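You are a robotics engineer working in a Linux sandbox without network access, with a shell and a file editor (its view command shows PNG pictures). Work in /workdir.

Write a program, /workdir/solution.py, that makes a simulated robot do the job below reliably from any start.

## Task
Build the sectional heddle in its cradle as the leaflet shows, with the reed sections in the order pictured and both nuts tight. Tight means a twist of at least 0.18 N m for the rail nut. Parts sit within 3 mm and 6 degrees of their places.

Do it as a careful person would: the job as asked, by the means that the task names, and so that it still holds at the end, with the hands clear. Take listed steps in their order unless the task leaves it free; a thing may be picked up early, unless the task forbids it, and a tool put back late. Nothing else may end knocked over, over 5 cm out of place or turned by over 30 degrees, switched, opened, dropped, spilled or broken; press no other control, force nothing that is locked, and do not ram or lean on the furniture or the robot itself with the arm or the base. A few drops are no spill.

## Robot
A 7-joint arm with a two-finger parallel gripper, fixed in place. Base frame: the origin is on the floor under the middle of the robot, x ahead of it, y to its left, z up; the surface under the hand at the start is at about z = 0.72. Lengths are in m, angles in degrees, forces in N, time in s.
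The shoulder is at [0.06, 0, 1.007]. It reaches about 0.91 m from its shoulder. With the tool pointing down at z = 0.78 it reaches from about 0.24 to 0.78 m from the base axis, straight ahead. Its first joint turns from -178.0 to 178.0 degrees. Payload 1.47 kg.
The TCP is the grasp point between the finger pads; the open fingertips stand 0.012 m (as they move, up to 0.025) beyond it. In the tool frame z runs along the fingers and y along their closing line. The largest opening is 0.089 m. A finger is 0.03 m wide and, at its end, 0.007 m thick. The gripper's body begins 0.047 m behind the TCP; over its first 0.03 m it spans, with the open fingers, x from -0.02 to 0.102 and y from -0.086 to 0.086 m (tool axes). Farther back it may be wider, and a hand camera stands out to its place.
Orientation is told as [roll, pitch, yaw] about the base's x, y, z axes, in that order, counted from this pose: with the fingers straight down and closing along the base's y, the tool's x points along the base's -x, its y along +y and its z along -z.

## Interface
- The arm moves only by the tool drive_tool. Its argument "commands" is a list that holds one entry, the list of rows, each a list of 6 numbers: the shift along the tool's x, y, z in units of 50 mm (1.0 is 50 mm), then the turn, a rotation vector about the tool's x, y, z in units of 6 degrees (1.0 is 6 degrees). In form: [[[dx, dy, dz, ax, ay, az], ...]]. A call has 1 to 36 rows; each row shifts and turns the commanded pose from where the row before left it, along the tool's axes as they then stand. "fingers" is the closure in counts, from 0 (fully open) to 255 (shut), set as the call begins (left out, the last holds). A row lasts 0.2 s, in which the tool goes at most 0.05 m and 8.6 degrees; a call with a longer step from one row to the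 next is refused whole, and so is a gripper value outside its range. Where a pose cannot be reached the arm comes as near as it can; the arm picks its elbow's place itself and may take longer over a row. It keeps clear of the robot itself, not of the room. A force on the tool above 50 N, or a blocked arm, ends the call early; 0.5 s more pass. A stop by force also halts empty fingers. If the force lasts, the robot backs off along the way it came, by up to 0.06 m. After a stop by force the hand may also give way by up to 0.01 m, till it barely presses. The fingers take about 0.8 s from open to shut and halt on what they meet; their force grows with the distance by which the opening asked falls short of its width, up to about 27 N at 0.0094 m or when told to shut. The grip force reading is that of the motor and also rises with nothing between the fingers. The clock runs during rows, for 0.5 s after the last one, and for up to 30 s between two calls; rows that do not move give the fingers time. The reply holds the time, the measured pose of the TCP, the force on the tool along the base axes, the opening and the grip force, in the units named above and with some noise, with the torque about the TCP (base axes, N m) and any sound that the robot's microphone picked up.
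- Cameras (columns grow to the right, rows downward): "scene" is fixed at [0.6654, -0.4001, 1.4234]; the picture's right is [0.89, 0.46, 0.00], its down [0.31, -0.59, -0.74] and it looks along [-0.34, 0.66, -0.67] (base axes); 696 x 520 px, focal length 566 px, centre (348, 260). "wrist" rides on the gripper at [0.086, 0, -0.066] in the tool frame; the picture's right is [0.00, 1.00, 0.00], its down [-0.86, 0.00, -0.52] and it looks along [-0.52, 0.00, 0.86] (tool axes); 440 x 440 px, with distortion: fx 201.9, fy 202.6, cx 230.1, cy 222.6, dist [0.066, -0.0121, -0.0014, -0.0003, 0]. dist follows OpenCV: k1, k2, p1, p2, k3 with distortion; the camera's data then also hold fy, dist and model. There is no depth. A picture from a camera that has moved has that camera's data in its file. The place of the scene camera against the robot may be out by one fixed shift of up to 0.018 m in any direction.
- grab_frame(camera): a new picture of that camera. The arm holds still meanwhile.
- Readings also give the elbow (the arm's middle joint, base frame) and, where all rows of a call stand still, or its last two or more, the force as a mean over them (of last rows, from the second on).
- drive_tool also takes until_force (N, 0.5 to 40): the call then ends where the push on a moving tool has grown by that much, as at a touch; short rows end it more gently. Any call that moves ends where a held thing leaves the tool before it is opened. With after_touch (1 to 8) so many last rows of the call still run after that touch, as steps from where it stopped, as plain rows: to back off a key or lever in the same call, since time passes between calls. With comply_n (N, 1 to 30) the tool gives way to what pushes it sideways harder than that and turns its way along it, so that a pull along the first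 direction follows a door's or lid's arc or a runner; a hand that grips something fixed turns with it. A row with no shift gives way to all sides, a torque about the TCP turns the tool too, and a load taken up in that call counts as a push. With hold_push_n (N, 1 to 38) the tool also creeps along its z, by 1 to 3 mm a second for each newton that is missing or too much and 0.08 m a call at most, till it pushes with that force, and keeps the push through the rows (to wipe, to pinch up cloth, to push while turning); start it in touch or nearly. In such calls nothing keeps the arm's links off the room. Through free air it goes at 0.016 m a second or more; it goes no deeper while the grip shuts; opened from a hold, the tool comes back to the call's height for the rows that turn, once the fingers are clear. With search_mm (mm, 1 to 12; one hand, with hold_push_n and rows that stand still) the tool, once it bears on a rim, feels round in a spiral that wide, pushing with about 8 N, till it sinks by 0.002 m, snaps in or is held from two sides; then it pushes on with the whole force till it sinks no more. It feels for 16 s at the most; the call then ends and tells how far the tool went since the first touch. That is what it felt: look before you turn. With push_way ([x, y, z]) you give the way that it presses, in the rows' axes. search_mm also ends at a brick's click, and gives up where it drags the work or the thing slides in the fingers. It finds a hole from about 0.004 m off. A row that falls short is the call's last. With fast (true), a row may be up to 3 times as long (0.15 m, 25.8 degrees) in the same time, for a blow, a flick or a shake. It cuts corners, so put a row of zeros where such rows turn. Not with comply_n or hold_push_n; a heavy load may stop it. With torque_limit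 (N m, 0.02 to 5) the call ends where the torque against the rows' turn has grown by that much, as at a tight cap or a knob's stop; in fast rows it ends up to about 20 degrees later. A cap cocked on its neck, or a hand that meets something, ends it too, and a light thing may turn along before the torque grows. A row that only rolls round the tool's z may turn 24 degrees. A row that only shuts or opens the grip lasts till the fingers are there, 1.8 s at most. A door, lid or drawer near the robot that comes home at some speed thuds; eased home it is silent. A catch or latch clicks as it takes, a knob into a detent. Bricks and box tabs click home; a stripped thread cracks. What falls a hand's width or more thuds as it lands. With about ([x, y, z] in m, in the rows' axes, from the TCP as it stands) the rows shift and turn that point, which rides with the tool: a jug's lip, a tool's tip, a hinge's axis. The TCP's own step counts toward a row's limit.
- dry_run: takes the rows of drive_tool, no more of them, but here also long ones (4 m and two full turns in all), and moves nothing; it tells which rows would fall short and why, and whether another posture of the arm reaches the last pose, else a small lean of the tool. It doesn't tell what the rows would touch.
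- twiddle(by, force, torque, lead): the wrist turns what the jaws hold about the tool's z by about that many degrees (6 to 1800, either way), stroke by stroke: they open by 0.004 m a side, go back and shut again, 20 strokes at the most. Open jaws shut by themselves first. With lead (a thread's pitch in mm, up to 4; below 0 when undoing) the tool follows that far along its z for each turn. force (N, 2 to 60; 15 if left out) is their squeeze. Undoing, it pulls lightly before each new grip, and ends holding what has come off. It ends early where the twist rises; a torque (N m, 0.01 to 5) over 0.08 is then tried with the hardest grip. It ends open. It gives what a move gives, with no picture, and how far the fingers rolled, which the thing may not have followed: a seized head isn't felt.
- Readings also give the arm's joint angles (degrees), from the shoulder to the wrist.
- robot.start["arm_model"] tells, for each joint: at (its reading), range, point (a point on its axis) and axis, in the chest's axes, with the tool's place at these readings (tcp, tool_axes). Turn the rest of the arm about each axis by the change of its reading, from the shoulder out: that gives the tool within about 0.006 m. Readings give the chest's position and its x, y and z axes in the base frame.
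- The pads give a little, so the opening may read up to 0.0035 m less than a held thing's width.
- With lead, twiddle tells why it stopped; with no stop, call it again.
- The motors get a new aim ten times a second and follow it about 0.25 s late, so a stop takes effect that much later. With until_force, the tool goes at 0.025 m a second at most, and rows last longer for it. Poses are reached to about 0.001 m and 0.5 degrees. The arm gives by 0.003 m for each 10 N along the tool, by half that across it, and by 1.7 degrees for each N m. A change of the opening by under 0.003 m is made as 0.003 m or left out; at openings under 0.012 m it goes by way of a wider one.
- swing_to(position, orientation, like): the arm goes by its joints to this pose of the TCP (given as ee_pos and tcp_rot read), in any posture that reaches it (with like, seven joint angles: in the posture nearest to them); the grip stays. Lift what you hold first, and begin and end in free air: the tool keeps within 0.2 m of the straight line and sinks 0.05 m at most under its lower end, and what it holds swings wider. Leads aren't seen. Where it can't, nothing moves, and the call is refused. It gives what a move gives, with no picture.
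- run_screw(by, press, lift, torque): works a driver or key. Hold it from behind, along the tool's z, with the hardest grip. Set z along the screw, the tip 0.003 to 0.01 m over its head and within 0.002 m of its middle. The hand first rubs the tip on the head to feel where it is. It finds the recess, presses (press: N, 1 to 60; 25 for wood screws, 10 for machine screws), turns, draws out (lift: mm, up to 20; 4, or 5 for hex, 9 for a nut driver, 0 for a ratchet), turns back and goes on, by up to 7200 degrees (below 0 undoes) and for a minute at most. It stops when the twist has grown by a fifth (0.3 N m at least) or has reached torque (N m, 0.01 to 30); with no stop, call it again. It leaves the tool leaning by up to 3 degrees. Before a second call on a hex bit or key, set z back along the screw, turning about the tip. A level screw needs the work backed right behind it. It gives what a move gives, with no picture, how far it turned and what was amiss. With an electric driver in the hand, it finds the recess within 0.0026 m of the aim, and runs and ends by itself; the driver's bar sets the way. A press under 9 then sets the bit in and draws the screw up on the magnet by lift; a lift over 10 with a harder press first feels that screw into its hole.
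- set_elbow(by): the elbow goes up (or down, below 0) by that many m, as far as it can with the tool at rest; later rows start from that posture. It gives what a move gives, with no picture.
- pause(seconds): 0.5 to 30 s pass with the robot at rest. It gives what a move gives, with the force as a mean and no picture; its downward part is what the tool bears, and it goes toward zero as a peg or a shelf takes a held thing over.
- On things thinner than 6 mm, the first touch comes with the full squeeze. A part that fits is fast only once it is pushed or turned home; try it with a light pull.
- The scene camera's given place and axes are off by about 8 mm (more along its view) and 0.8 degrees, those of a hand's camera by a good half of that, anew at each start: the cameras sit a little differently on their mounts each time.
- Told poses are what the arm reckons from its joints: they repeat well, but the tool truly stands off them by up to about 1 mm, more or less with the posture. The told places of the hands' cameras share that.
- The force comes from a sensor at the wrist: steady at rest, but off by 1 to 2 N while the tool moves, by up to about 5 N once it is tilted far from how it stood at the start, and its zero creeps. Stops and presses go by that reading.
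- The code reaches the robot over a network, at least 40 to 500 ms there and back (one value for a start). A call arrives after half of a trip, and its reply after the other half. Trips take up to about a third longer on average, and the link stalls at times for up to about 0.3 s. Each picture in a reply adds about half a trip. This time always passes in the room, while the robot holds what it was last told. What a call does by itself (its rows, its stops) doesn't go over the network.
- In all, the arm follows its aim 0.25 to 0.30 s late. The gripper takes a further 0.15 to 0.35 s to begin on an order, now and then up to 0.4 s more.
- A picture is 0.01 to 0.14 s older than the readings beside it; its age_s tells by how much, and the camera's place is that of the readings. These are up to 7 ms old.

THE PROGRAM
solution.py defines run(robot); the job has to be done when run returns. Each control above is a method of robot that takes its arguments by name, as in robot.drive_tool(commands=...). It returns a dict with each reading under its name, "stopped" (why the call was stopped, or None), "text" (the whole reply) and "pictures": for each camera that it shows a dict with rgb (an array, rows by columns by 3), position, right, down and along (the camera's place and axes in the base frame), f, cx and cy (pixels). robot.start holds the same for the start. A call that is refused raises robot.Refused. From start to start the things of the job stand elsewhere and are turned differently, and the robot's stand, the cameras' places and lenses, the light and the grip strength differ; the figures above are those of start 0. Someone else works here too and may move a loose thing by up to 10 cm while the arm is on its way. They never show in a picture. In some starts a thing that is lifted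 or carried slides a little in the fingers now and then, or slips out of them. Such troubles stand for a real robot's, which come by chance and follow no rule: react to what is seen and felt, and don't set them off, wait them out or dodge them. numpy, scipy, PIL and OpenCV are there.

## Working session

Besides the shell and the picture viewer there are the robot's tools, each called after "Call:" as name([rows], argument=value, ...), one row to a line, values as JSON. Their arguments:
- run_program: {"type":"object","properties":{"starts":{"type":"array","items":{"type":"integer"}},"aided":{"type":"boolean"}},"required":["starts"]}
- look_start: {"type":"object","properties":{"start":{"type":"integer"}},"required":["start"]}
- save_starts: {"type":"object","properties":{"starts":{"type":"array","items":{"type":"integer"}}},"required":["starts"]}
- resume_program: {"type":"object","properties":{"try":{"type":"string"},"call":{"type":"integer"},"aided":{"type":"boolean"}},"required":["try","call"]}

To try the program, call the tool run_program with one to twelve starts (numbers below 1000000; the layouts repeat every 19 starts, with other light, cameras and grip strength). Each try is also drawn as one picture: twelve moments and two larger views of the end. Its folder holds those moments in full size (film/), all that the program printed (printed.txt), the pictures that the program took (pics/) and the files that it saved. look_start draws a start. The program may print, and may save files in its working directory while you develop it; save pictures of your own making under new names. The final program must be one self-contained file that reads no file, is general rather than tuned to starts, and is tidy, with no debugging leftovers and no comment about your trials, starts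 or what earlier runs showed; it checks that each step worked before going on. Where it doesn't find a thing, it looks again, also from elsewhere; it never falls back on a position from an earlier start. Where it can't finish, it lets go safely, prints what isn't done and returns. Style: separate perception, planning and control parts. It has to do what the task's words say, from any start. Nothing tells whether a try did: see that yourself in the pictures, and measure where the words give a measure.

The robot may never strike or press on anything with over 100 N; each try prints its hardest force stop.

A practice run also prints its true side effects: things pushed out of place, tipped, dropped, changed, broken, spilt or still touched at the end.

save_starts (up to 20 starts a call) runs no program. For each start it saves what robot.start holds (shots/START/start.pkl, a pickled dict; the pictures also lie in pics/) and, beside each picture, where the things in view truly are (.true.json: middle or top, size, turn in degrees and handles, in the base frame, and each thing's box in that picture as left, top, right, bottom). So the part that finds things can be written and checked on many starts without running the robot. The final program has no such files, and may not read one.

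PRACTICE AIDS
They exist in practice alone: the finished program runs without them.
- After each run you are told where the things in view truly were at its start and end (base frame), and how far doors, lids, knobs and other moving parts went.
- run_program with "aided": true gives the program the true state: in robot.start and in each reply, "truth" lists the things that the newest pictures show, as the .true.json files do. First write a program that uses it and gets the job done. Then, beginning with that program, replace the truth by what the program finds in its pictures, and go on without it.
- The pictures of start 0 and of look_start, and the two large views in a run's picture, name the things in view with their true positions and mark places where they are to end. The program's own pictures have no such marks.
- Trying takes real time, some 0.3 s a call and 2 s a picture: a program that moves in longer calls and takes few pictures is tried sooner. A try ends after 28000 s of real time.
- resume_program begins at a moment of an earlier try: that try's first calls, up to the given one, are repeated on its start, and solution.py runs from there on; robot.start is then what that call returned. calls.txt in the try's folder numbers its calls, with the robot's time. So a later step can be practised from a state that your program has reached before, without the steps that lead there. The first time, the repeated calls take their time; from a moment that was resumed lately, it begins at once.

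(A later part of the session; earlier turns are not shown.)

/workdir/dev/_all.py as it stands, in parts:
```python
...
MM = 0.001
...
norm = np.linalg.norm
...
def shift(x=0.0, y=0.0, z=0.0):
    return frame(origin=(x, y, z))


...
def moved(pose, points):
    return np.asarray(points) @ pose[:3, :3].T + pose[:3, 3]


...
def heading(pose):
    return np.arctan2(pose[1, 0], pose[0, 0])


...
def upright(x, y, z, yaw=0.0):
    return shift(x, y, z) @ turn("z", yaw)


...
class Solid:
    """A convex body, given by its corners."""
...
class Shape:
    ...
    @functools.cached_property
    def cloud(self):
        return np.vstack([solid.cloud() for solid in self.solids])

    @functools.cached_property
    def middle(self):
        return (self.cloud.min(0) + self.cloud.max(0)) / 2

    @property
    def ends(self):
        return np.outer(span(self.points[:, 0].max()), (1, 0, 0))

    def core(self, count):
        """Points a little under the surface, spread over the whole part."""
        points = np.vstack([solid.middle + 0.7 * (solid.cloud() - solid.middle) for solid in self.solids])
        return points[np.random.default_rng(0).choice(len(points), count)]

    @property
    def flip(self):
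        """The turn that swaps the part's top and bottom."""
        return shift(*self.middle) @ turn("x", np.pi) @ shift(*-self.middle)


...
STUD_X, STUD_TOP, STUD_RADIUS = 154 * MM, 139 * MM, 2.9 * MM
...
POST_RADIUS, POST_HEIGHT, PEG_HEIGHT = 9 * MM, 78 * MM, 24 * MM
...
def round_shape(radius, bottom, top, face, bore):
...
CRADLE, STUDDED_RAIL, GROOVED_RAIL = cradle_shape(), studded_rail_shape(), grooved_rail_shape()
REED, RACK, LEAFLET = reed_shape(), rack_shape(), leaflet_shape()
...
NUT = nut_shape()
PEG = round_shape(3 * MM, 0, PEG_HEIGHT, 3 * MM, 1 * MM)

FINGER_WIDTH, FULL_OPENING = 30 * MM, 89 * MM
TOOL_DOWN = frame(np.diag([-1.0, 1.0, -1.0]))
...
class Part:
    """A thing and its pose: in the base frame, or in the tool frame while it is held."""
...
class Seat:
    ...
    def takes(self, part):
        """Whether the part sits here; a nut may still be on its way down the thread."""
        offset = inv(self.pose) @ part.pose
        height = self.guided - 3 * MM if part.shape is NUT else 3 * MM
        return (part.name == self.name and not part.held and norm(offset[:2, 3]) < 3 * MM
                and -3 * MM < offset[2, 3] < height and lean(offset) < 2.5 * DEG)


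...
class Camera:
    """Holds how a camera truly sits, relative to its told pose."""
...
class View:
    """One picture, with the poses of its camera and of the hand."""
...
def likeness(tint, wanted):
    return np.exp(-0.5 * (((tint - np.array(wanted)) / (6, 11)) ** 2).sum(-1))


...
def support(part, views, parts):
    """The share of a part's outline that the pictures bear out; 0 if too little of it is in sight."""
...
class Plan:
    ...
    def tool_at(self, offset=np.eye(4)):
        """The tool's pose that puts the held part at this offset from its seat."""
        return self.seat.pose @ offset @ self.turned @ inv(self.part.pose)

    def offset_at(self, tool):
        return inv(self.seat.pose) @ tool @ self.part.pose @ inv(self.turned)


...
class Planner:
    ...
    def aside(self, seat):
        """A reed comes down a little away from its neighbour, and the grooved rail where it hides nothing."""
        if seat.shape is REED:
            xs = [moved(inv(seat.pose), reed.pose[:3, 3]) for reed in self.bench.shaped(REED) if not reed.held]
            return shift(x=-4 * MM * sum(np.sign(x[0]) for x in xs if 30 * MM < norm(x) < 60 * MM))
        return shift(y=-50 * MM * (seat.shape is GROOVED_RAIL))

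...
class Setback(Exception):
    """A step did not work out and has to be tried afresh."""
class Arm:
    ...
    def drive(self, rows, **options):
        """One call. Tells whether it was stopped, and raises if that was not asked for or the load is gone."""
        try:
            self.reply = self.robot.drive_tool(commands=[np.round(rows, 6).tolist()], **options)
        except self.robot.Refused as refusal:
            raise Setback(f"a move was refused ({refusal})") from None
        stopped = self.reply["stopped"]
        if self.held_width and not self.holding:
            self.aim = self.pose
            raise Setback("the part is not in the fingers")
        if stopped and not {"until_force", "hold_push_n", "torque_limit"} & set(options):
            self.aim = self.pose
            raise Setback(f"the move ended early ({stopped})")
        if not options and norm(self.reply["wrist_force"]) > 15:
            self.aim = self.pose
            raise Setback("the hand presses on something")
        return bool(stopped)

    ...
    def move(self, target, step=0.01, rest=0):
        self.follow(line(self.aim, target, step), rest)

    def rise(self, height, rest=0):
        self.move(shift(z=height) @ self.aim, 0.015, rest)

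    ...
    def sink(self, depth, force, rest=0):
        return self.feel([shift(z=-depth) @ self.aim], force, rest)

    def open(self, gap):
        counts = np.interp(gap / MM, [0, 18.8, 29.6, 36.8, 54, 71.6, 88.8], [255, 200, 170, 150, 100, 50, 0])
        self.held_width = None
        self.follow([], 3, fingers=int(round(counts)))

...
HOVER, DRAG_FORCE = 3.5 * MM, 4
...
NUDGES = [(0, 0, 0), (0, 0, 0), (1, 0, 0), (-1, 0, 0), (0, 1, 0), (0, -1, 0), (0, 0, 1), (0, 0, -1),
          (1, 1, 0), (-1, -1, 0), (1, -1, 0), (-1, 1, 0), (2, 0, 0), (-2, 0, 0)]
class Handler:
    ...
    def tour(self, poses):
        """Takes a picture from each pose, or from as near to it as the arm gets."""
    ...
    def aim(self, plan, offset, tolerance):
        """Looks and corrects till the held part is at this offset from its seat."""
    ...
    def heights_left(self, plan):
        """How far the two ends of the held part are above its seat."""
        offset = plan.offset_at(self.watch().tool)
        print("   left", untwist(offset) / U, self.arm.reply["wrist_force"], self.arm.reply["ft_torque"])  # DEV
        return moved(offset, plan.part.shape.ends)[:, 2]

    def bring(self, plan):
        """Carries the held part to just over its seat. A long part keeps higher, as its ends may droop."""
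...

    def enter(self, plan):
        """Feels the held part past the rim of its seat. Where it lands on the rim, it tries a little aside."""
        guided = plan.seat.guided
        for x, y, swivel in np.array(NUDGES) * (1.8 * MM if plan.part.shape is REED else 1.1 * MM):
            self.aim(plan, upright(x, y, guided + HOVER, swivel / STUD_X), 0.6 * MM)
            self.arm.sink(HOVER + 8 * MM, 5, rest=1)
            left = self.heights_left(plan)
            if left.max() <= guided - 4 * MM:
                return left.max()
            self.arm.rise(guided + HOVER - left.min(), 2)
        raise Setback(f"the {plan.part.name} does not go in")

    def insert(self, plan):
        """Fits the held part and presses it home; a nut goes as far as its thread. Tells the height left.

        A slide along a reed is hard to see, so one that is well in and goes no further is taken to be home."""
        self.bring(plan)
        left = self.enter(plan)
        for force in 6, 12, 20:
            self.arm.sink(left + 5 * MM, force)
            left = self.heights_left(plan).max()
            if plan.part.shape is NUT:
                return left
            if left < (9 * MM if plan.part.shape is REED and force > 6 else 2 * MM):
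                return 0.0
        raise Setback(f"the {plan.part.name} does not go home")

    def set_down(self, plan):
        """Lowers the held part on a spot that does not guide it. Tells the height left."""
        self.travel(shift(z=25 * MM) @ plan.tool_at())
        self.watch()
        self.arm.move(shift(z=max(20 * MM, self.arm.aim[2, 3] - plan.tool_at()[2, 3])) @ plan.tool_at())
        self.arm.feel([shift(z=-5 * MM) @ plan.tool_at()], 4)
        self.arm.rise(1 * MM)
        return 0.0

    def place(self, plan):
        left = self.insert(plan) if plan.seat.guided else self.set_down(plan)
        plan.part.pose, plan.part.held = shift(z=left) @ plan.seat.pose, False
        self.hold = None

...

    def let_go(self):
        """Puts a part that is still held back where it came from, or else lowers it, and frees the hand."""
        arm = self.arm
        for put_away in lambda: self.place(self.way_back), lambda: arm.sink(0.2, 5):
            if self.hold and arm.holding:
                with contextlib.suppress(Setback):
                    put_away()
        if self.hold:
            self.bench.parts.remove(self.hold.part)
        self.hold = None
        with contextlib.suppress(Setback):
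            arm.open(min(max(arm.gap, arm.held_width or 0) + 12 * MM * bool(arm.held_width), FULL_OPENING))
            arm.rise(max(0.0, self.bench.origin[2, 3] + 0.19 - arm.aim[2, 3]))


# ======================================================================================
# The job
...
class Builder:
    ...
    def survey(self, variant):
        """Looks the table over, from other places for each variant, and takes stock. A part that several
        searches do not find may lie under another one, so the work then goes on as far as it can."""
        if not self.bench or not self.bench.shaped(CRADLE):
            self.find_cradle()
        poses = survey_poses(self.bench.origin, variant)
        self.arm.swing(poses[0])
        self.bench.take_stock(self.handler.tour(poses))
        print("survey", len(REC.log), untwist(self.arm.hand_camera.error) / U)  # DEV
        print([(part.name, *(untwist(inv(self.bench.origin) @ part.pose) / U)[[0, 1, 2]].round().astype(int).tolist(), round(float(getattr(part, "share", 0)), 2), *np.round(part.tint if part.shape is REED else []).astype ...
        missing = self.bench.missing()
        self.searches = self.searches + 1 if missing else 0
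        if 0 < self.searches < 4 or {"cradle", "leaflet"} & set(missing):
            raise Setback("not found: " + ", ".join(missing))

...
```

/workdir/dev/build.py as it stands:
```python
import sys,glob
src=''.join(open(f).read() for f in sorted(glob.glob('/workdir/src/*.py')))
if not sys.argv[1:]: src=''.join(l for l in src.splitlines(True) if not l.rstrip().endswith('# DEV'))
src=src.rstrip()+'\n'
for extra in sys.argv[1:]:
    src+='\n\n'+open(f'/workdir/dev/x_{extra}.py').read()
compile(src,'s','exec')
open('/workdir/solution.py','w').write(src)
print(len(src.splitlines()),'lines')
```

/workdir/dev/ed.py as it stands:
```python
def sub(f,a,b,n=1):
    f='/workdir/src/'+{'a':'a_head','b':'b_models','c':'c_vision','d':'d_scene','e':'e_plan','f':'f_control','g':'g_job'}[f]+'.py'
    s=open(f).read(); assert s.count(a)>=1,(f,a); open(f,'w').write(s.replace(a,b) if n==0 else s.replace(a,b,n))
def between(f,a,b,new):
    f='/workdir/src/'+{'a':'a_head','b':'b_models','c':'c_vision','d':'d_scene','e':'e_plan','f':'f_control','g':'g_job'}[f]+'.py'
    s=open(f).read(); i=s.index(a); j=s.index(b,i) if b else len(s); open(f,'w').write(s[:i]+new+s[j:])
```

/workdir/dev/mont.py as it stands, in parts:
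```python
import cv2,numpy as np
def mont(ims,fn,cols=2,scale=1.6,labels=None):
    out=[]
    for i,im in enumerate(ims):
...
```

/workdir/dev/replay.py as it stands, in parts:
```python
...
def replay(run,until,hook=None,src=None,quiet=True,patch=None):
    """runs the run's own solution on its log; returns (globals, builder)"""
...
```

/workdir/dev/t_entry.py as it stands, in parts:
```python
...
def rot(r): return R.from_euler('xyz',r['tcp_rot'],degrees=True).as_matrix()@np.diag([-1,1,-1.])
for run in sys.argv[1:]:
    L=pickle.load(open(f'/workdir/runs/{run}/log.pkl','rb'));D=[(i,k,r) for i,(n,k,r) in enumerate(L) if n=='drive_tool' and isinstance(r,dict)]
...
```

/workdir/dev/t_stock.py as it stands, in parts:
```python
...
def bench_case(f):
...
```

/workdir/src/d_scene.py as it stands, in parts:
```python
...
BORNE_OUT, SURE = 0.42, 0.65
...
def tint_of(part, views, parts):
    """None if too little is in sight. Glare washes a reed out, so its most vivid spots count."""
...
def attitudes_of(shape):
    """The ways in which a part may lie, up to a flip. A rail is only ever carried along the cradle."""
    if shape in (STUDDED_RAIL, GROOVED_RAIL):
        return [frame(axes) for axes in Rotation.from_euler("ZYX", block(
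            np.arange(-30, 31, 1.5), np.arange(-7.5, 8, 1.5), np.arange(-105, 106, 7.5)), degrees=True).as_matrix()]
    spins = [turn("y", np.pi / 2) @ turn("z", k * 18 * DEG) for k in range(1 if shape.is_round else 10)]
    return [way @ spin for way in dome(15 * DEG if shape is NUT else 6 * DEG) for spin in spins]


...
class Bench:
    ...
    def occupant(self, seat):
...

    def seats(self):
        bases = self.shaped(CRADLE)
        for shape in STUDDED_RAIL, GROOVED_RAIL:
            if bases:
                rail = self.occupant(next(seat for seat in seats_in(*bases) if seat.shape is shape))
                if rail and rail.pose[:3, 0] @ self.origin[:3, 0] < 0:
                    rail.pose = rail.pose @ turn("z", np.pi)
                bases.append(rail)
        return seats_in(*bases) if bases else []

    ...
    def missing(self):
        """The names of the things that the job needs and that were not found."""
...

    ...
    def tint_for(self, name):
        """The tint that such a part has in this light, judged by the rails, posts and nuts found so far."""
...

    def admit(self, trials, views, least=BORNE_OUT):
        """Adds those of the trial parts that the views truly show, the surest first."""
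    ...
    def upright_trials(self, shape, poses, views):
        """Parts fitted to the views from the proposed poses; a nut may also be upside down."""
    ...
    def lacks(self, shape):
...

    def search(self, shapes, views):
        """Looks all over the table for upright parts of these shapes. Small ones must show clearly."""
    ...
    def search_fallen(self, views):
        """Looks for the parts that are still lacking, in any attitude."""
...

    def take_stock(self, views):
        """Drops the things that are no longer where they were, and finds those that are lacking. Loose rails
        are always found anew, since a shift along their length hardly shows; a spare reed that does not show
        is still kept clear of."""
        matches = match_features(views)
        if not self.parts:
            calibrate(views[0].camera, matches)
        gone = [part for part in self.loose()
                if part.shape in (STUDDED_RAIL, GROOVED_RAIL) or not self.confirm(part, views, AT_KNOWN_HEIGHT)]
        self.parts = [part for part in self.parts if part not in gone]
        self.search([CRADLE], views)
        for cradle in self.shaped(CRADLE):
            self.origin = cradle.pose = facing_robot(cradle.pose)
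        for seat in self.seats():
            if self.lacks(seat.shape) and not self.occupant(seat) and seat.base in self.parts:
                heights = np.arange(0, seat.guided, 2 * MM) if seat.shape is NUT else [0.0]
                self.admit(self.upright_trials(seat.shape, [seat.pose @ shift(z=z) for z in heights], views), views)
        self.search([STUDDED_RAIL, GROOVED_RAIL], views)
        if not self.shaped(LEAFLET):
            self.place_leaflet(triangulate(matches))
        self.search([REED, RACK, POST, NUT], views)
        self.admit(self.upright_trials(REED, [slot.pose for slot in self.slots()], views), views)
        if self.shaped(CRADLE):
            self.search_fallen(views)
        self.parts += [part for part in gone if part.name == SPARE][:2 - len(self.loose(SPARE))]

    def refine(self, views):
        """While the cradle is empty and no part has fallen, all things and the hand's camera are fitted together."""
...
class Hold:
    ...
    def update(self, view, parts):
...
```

View /workdir/v/v.png

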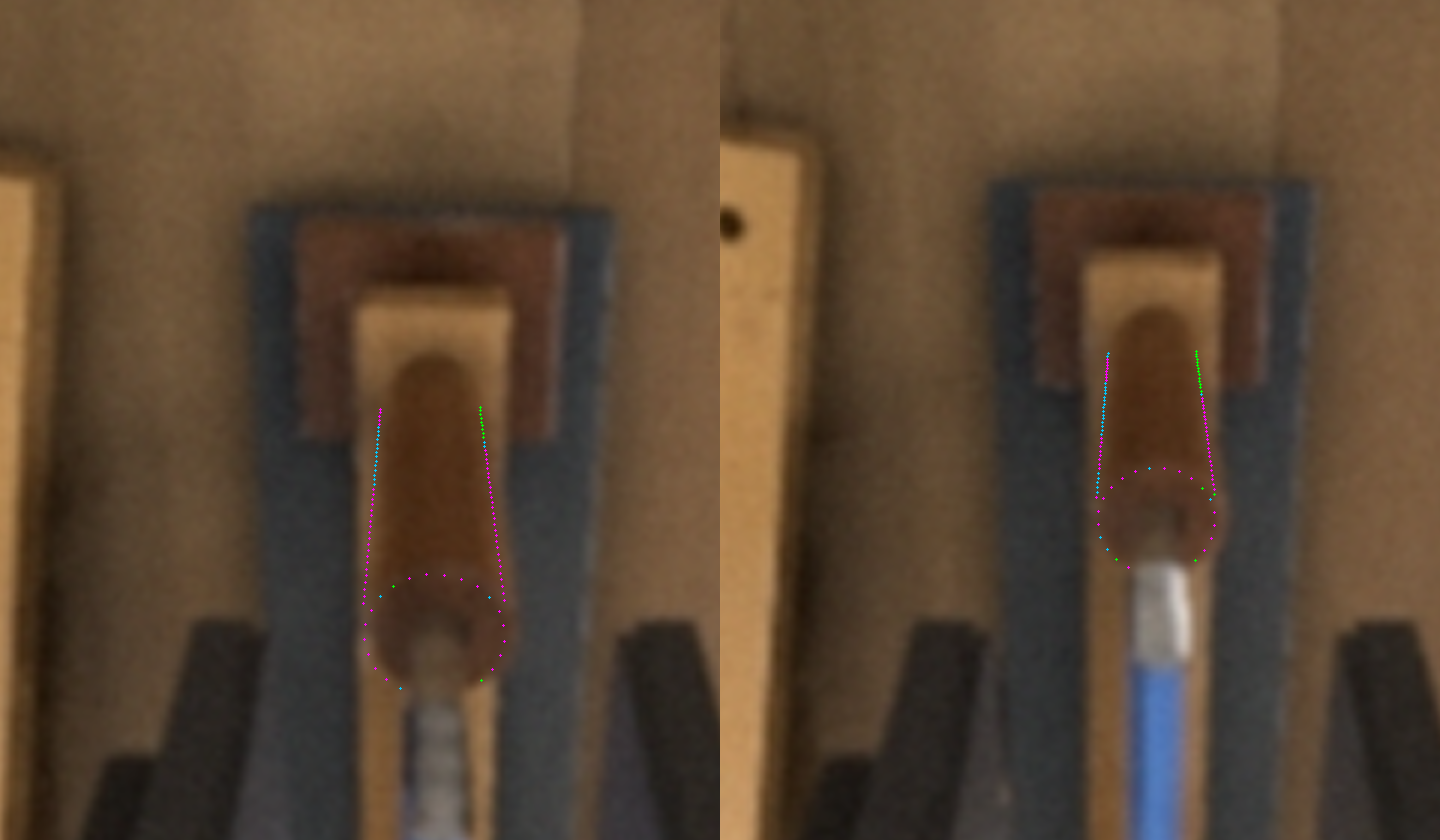

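```bash
cd /workdir/dev && sed -i 's/and .88<r\[.ee_pos.\]\[2\]<.905 and/and float(sys.argv[1])<r["ee_pos"][2]<float(sys.argv[2]) and/; s/for run in sys.argv\[1:\]/for run in sys.argv[3:]/' t_entry.py && python3 t_entry.py .74 .79 $(cd ../runs; ls -d 035* 023* 022* | while read r; do [ -f $r/log.pkl ] && echo $r; done) | cut -c1-130
python3 - <<'E'
from ed import *
sub('f','''    @property
    def holding(self):''','''    @property
    def force(self):
        return np.array(self.reply["wrist_force"])

    @property
    def torque(self):
        return np.array(self.reply["ft_torque"])

    @property
    def holding(self):''')
sub('f','norm(self.reply["wrist_force"]) > 15','norm(self.force) > 15')
between('f','    def enter(self, plan):','    def set_down(self','''    def enter(self, plan):
        """Feels the held part past the rim of its seat and presses it home; a nut goes as far as its thread.
        Tells the height left, or None if it is held up. A rail that lands with one end on the rim twists the
        wrist. Slides along a part and the droop of its ends are hard to see, so one that is well in and goes no
        further is taken to be home."""
        arm, shape, torque = self.arm, plan.part.shape, self.arm.torque
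        arm.sink(HOVER + 8 * MM, 5, rest=1)
        left = self.heights_left(plan)
        if left.max() > plan.seat.guided - 4 * MM or (shape in RAILS and norm(arm.torque - torque) > 0.22):
            return None
        for force in 6, 12, 20:
            arm.sink(left.max() + 5 * MM, force)
            left = self.heights_left(plan)
            if shape is NUT:
                return left.max()
            if left.max() < (2 * MM if force == 6 else 9 * MM if shape is REED else 4.5 * MM):
                return 0.0
            if np.ptp(left) > 9 * MM:
                break
        return None

    def draw_off(self, plan):
        """Lifts the held part off its seat. A cocked rail jams, so it is first levelled about its higher end."""
        offset = plan.offset_at(self.arm.aim)
        left = moved(offset, plan.part.shape.ends)[:, 2]
        if plan.part.shape in RAILS:
            self.arm.move(plan.tool_at(upright(*offset[:2, 3], left.max(), heading(offset))), 3 * MM)
        self.arm.rise(plan.seat.guided + HOVER - plan.offset_at(self.arm.aim)[2, 3], 3)

    def insert(self, plan):
        """Fits the held part and tells the height left. Where it is held up, it tries a little aside."""
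        self.bring(plan)
        for x, y, swivel in np.array(NUDGES) * (1.8 * MM if plan.part.shape is REED else 1.1 * MM):
            self.aim(plan, upright(x, y, plan.seat.guided + HOVER, swivel / STUD_X), 0.6 * MM)
            weight = -self.arm.force[2]
            left = self.enter(plan)
            if left is not None:
                return left
            self.draw_off(plan)
            print("   drawn off", weight, self.arm.force)  # DEV
            if -self.arm.force[2] > weight + 1.5:
                self.way_back = None
                raise Setback(f"the {plan.part.name} is stuck in its seat")
        raise Setback(f"the {plan.part.name} does not go in")

''')
between('f','    def let_go(self):',None,'''    def let_go(self):
        """Puts a part that is still held back where it came from, or else lowers it, and frees the hand."""
        arm = self.arm
        with contextlib.suppress(Setback):
            if self.hold and arm.holding and self.way_back:
                self.place(self.way_back)
        with contextlib.suppress(Setback):
            if self.hold and arm.holding:
                arm.sink(0.2, 5)
        if self.hold:
            self.bench.parts.remove(self.hold.part)
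        self.hold = None
        with contextlib.suppress(Setback):
            arm.open(min(max(arm.gap, arm.held_width or 0) + 12 * MM * bool(arm.held_width), FULL_OPENING))
            arm.rise(max(0.0, self.bench.origin[2, 3] + 0.19 - arm.aim[2, 3]))
''')
sub('b','''PEG = round_shape(3 * MM, 0, PEG_HEIGHT, 3 * MM, 1 * MM)
''','''PEG = round_shape(3 * MM, 0, PEG_HEIGHT, 3 * MM, 1 * MM)
RAILS = STUDDED_RAIL, GROOVED_RAIL
''')
sub('d','in (STUDDED_RAIL, GROOVED_RAIL)','in RAILS',0)
sub('d','for shape in STUDDED_RAIL, GROOVED_RAIL:','for shape in RAILS:')
sub('d','self.search([STUDDED_RAIL, GROOVED_RAIL], views)','self.search(RAILS, views)')
sub('d','''    def take_stock(self, views):''','''    def search_seats(self, views, least):
        """Looks for the parts that are lacking in the heddle itself."""
        for seat in self.seats():
            if self.lacks(seat.shape) and not self.occupant(seat) and seat.base in self.parts:
                heights = np.arange(0, seat.guided, 2 * MM) if seat.shape is NUT else [0.0]
                trials = self.upright_trials(seat.shape, [seat.pose @ shift(z=z) for z in heights], views)
                for part in trials:
                    part.name = seat.name
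                self.admit(trials, views, least)

    def take_stock(self, views, least=BORNE_OUT):''')
between('d','''        for seat in self.seats():
            if self.lacks(seat.shape) and not self.occupant(seat) and seat.base in self.parts:
                heights = np.arange(0, seat.guided, 2 * MM) if seat.shape is NUT else [0.0]
                self.admit(self.upright''','        self.search(RAILS','        self.search_seats(views, BORNE_OUT)\n')
sub('d','''            self.search_fallen(views)
''','''            self.search_fallen(views)
        if least < BORNE_OUT:
            self.search_seats(views, least)
''')
sub('d','''is still kept clear of."""''','''is still kept clear of. A part that shows nowhere else need only reach the least support in its seat."""''')
sub('g','self.bench.take_stock(self.handler.tour(poses))','self.bench.take_stock(self.handler.tour(poses), BORNE_OUT * 0.75 ** self.searches)')
E
grep -n "def take_stock" -A26 ../src/d_scene.py
```

```text
02220  47   dT [ 0.06  0.04 -0.03] dF [-2.69  0.15 -0.29] dr [ 0.00 -0.10] Fz0 -1.7 then [(6, 758.2)]
02225  54   dT [-0.03 -0.00 -0.12] dF [-0.30 -0.10 -0.70] dr [ 0.10 -0.20] Fz0 -1.7 then [(6, 759.5)]
02227  45   dT [-0.03  0.02  0.02] dF [-0.40 -0.10 -0.09] dr [ 0.00  0.00] Fz0 -1.9 then [(6, 760.1)]
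02230  43   dT [-0.02  0.01  0.00] dF [-0.07  0.07 -0.20] dr [ 0.00  0.10] Fz0 -1.8 then [(6, 759.4)]
02232  70   dT [ 0.04 -0.01 -0.02] dF [ 0.07  0.21 -0.10] dr [-0.00 -0.10] Fz0 -2.2 then [(6, 759.8)]
02234  45   dT [-0.04 -0.01  0.00] dF [ 0.14 -0.28  0.40] dr [ 0.00  0.00] Fz0 -2.0 then [(6, 758.8)]
02235  60   dT [ 0.00  0.03  0.00] dF [-0.21  0.07  0.00] dr [ 0.00  0.00] Fz0 -1.8 then [(6, 759.4)]
02338  43   dT [-0.04 -0.04 -0.00] dF [ 0.14 -0.29  0.30] dr [ 0.00  0.00] Fz0 -1.6 then [(6, 759.3)]
02339  45   dT [ 0.02  0.01 -0.01] dF [-0.14  0.14  0.20] dr [-0.30  0.10] Fz0 -1.8 then [(6, 759.6)]
02340  71   dT [ 0.05 -0.04 -0.03] dF [ 0.21  0.07 -0.30] dr [ 0.00  0.00] Fz0 -2.3 then [(6, 758.4)]
02341  45   dT [-0.00 -0.03  0.00] dF [-0.10  0.00  0.00] dr [ 0.00  0.00] Fz0 -1.8 then [(6, 759.5)]
02342  43   dT [-0.03 -0.00 -0.01] dF [ 0.00 -0.14  0.30] dr [ 0.00  0.00] Fz0 -1.1 then [(6, 758.9)]
02343  61   dT [ 0.02 -0.04  0.01] dF [ 0.21  0.21  0.00] dr [ 0.00  0.00] Fz0 -1.8 then [(6, 759.0)]
02345  44   dT [-0.02 -0.01 -0.01] dF [-0.21 -0.21 -0.10] dr [ 0.00  0.00] Fz0 -2.3 then [(6, 759.4)]
02347  45   dT [ 0.01 -0.01  0.01] dF [ 0.07  0.07 -0.10] dr [ 0.00  0.00] Fz0 -2.0 then [(6, 758.2)]
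02352  53   dT [ 0.01  0.11 -0.05] dF [-2.97 -0.42 -0.60] dr [ 0.00 -0.10] Fz0 -2.1 then [(6, 759.0)]
02355  43 T dT [-0.02  0.01 -0.01] dF [-0.07 -0.07  0.10] dr [ 0.20 -0.00] Fz0 -2.1 then retry
02355  51   dT [-0.01 -0.01 -0.07] dF [-1.77 -0.64 -0.29] dr [-0.00 -0.10] Fz0 -2.2 then [(6, 758.4)]
02356  45   dT [ 0.01 -0.01  0.00] dF [ 0.07  0.21 -0.50] dr [ 0.00  0.00] Fz0 -1.9 then [(6, 758.7)]
03559  119   dT [-0.03  0.07 -0.08] dF [-0.57 -0.70  0.01] dr [-0.00 -0.10] Fz0 -1.6 then [(6, 768.2)]
03563  51   dT [ 0.02  0.04 -0.05] dF [-0.20  0.20  0.10] dr [ 0.00  0.00] Fz0 -2.0 then [(6, 758.3)]
03565  45   dT [-0.04  0.01  0.01] dF [-1.80 -0.39 -0.71] dr [-0.30 -0.00] Fz0 -1.9 then [(6, 757.4)]
03568  43   dT [ 0.01  0.02 -0.08] dF [ 0.14  0.57  0.09] dr [-0.00 -0.10] Fz0 -1.8 then [(6, 758.8)]
03569  72   dT [ 0.05 -0.05 -0.04] dF [ 0.20  0.60  0.40] dr [ 0.00  0.00] Fz0 -2.4 then [(6, 758.6)]
03570  60   dT [-0.01  0.10 -0.03] dF [-2.69 -0.29 -0.89] dr [ 0.10 -0.00] Fz0 -1.7 then [(6, 758.1)]
03572  43   dT [-0.01 -0.02  0.02] dF [-0.57  0.14  0.20] dr [ 0.00  0.00] Fz0 -1.6 then [(6, 759.3)]
03573  60   dT [ 0.01 -0.00  0.02] dF [ 0.14  0.00 -0.20] dr [ 0.00  0.00] Fz0 -1.9 then [(6, 758.8)]
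03575  53   dT [ 0.01 -0.04 -0.08] dF [ 1.77 -1.33  0.12] dr [-0.10  0.40] Fz0 -1.7 then [(6, 759.9)]
255:    def take_stock(self, views, least=BORNE_OUT):
256-        """Drops the things that are no longer where they were, and finds those that are lacking. Loose rails
257-        are always found anew, since a shift along their length hardly shows; a spare reed that does not show
258-        is still kept clear of. A part that shows nowhere else need only reach the least support in its seat."""
259-        matches = match_features(views)
260-        if not self.parts:
261-            calibrate(views[0].camera, matches)
262-        gone = [part for part in self.loose()
263-                if part.shape in RAILS or not self.confirm(part, views, AT_KNOWN_HEIGHT)]
264-        self.parts = [part for part in self.parts if part not in gone]
265-        self.search([CRADLE], views)
266-        for cradle in self.shaped(CRADLE):
267-            self.origin = cradle.pose = facing_robot(cradle.pose)
268-        self.search_seats(views, BORNE_OUT)
269-        self.search(RAILS, views)
270-        if not self.shaped(LEAFLET):
271-            self.place_leaflet(triangulate(matches))
272-        self.search([REED, RACK, POST, NUT], views)
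273-        self.admit(self.upright_trials(REED, [slot.pose for slot in self.slots()], views), views)
274-        if self.shaped(CRADLE):
275-            self.search_fallen(views)
276-        if least < BORNE_OUT:
277-            self.search_seats(views, least)
278-        self.parts += [part for part in gone if part.name == SPARE][:2 - len(self.loose(SPARE))]
279-
280-    def refine(self, views):
281-        """While the cradle is empty and no part has fallen, all things and the hand's camera are fitted together."""
```

```bash
cd /workdir/dev && cat t_case.py; for r in ../runs/0{22,23,35}*; do [ -f $r/out.txt ] && echo $(basename $r) $(grep "^survey" $r/out.txt | awk '{print $2}'); done | awk 'NF>2'
```

```text
"""t_case RUN first last : pickle views + bench before the survey"""
from replay import *
def case(run,first,last):
    import lib
    from cases import shape_of
    G,b=replay(run,first)
    arm,L,V=lib.load(run);arm.hand_camera.error=b.arm.hand_camera.error
    views=[V[i] for i in V if first<=i<=last and V[i].camera.on_hand]
    B=lib.Bench(b.bench.origin)
    for p in b.bench.parts:
        if not p.held: q=lib.Part(p.name,shape_of(p.name),p.pose);q.tint=p.tint;B.parts.append(q)
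    pickle.dump((views,[(p.name,p.pose,p.tint) for p in B.parts],B.origin),open(f'/workdir/dev/C_{run}_{first}.pkl','wb'))
    print(run,len(views),B.missing())
if __name__=='__main__': case(sys.argv[1],int(sys.argv[2]),int(sys.argv[3]))
022_start20 29 360
022_start30 29 283 319 396 454 492 527 576
022_start34 29 351
023_start41 29 231
023_start50 31 88
023_start52 29 288
035_start59 28 85
035_start68 29 316 370 436
035_start75 29 328 363 397 435 470 522 558 593 629 687 720 754 788
```

```bash
cd /workdir/dev && cat > t_mkcases.py <<'E'
from replay import *
import lib
from cases import shape_of
run=sys.argv[1];out=[]
def patch(G):
    f=G['Bench'].take_stock
    def g(self,views,*a):
        f(self,views,*a)
        if any(map(self.occupant,self.seats())) and not self.missing():
            cam=lib.Camera(True);cam.error=views[0].camera.error;V=[]
            for v in views:
                w=lib.View.__new__(lib.View);w.__dict__.update({k:x for k,x in v.__dict__.items() if k not in('edges','hand','camera','lab')});w.camera=cam;w.hand=[s.corners for s in v.hand];V.append(w)
            pickle.dump((V,[(p.name,p.pose,p.tint) for p in self.parts],self.origin),open(f'/workdir/dev/S_{run}.pkl','wb'));print(run,sum(bool(self.occupant(s)) for s in self.seats()),file=sys.stderr);raise Stop
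    G['Bench'].take_stock=g
replay(run,int(sys.argv[2]),patch=patch)
E
(for a in "022_start20 362" "022_start30 285" "022_start34 353"; do python3 t_mkcases.py $a; done &  for a in "023_start41 233" "023_start52 290" "035_start68 318"; do python3 t_mkcases.py $a; done; wait) 2>&1 | tail
cat > t_seats.py <<'E'
from t_stock import *
def scase(f):
    views,b=bench_case(f)
    for v in views:
        if not hasattr(v,'lab'): v.hand=[Solid(c) for c in v.hand];v.lab=cv2.GaussianBlur(cv2.cvtColor(v.rgb.astype(np.float32)/255,cv2.COLOR_RGB2Lab),(0,0),.6)
    return views,b
if __name__=='__main__':
  for f in sys.argv[1:]:
    views,b=scase(f);o=''
    for k,s in enumerate(b.seats()):
        if s.base not in b.parts: continue
        p=b.occupant(s);keep=list(b.parts);b.parts=[q for q in keep if q is not p]
        T=b.upright_trials(s.shape,[s.pose],views)
        for t in T:
            tint=tint_of(t,views,b.parts)
            o+=' %s%s %.2f/%.2f%s'%('+' if p else '-',s.name[:2],support(t,views,b.parts),-1 if tint is None else likeness(tint,b.tint_for(s.name)),'' if s.takes(Part(s.name,s.shape,t.pose)) else '!')
        b.parts=keep
    print(f[2:-4],o)
E
python3 t_seats.py S_*.pkl C_035*.pkl
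```

```text
022_start20 12
023_start41 4
023_start52 9
022_start30 9
035_start68 9
022_start34 11
022_start20  +gr 0.85/0.03 +nu 0.60/0.91 +nu 0.33/0.99
022_start30  +bl 0.64/0.81 +wh 0.67/0.66 +ye 0.66/0.41 +ye 0.61/0.41 +wh 0.59/0.81 +bl 0.59/0.85 +po 0.65/0.91 +po 0.69/0.99 -gr 0.12/0.05
022_start34  +gr 0.84/0.61 +nu 0.46/0.81 -nu 0.09/0.05
023_start41  +bl 0.45/0.19 +wh 0.57/0.49 +ye 0.65/0.41 -ye 0.16/0.12 -wh 0.15/0.00 -bl 0.18/0.00 -po 0.09/0.03 -po 0.13/0.01 -gr 0.19/0.50
023_start52  +bl 0.66/0.92 +wh 0.65/0.77 +ye 0.48/0.43 +ye 0.59/0.41 +wh 0.60/0.78 +bl 0.64/0.96 +po 0.68/0.89 +po 0.74/0.99 -gr 0.14/0.04
035_start68  +bl 0.59/0.63 +wh 0.68/0.45 +ye 0.67/0.34 +ye 0.57/0.44 +wh 0.53/0.73 +bl 0.59/0.94 +po 0.57/0.99 +po 0.73/0.85 -gr 0.21/0.01
035_start58  +bl 0.15/0.00 +wh 0.22/0.00 +ye 0.25/0.26 +ye 0.29/0.04 +wh 0.22/0.00 +bl 0.17/0.00 +po 0.29/0.35 +po 0.30/0.17 -gr 0.88/0.85
035_start62  +bl 0.60/0.73 +wh 0.61/0.71 +ye 0.62/0.44 +ye 0.62/0.36 +wh 0.55/0.76 +bl 0.52/0.72 -po 0.67/0.99 -po 0.16/0.01 -gr 0.18/0.09
```

```bash
cd /workdir/dev && python3 - <<'E'
from ed import *
sub('g','BORNE_OUT * 0.75 ** self.searches)','BORNE_OUT - 0.055 * min(self.searches, 3))')
E
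cd .. && python3 dev/build.py rec && (nohup bash -c 'for i in $(seq 200); do echo $(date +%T) $(free -m | awk "/Mem/{print \$3}"); sleep 15; done' > /tmp/mem.log 2>&1 &)
```

```text
2376 lines
```

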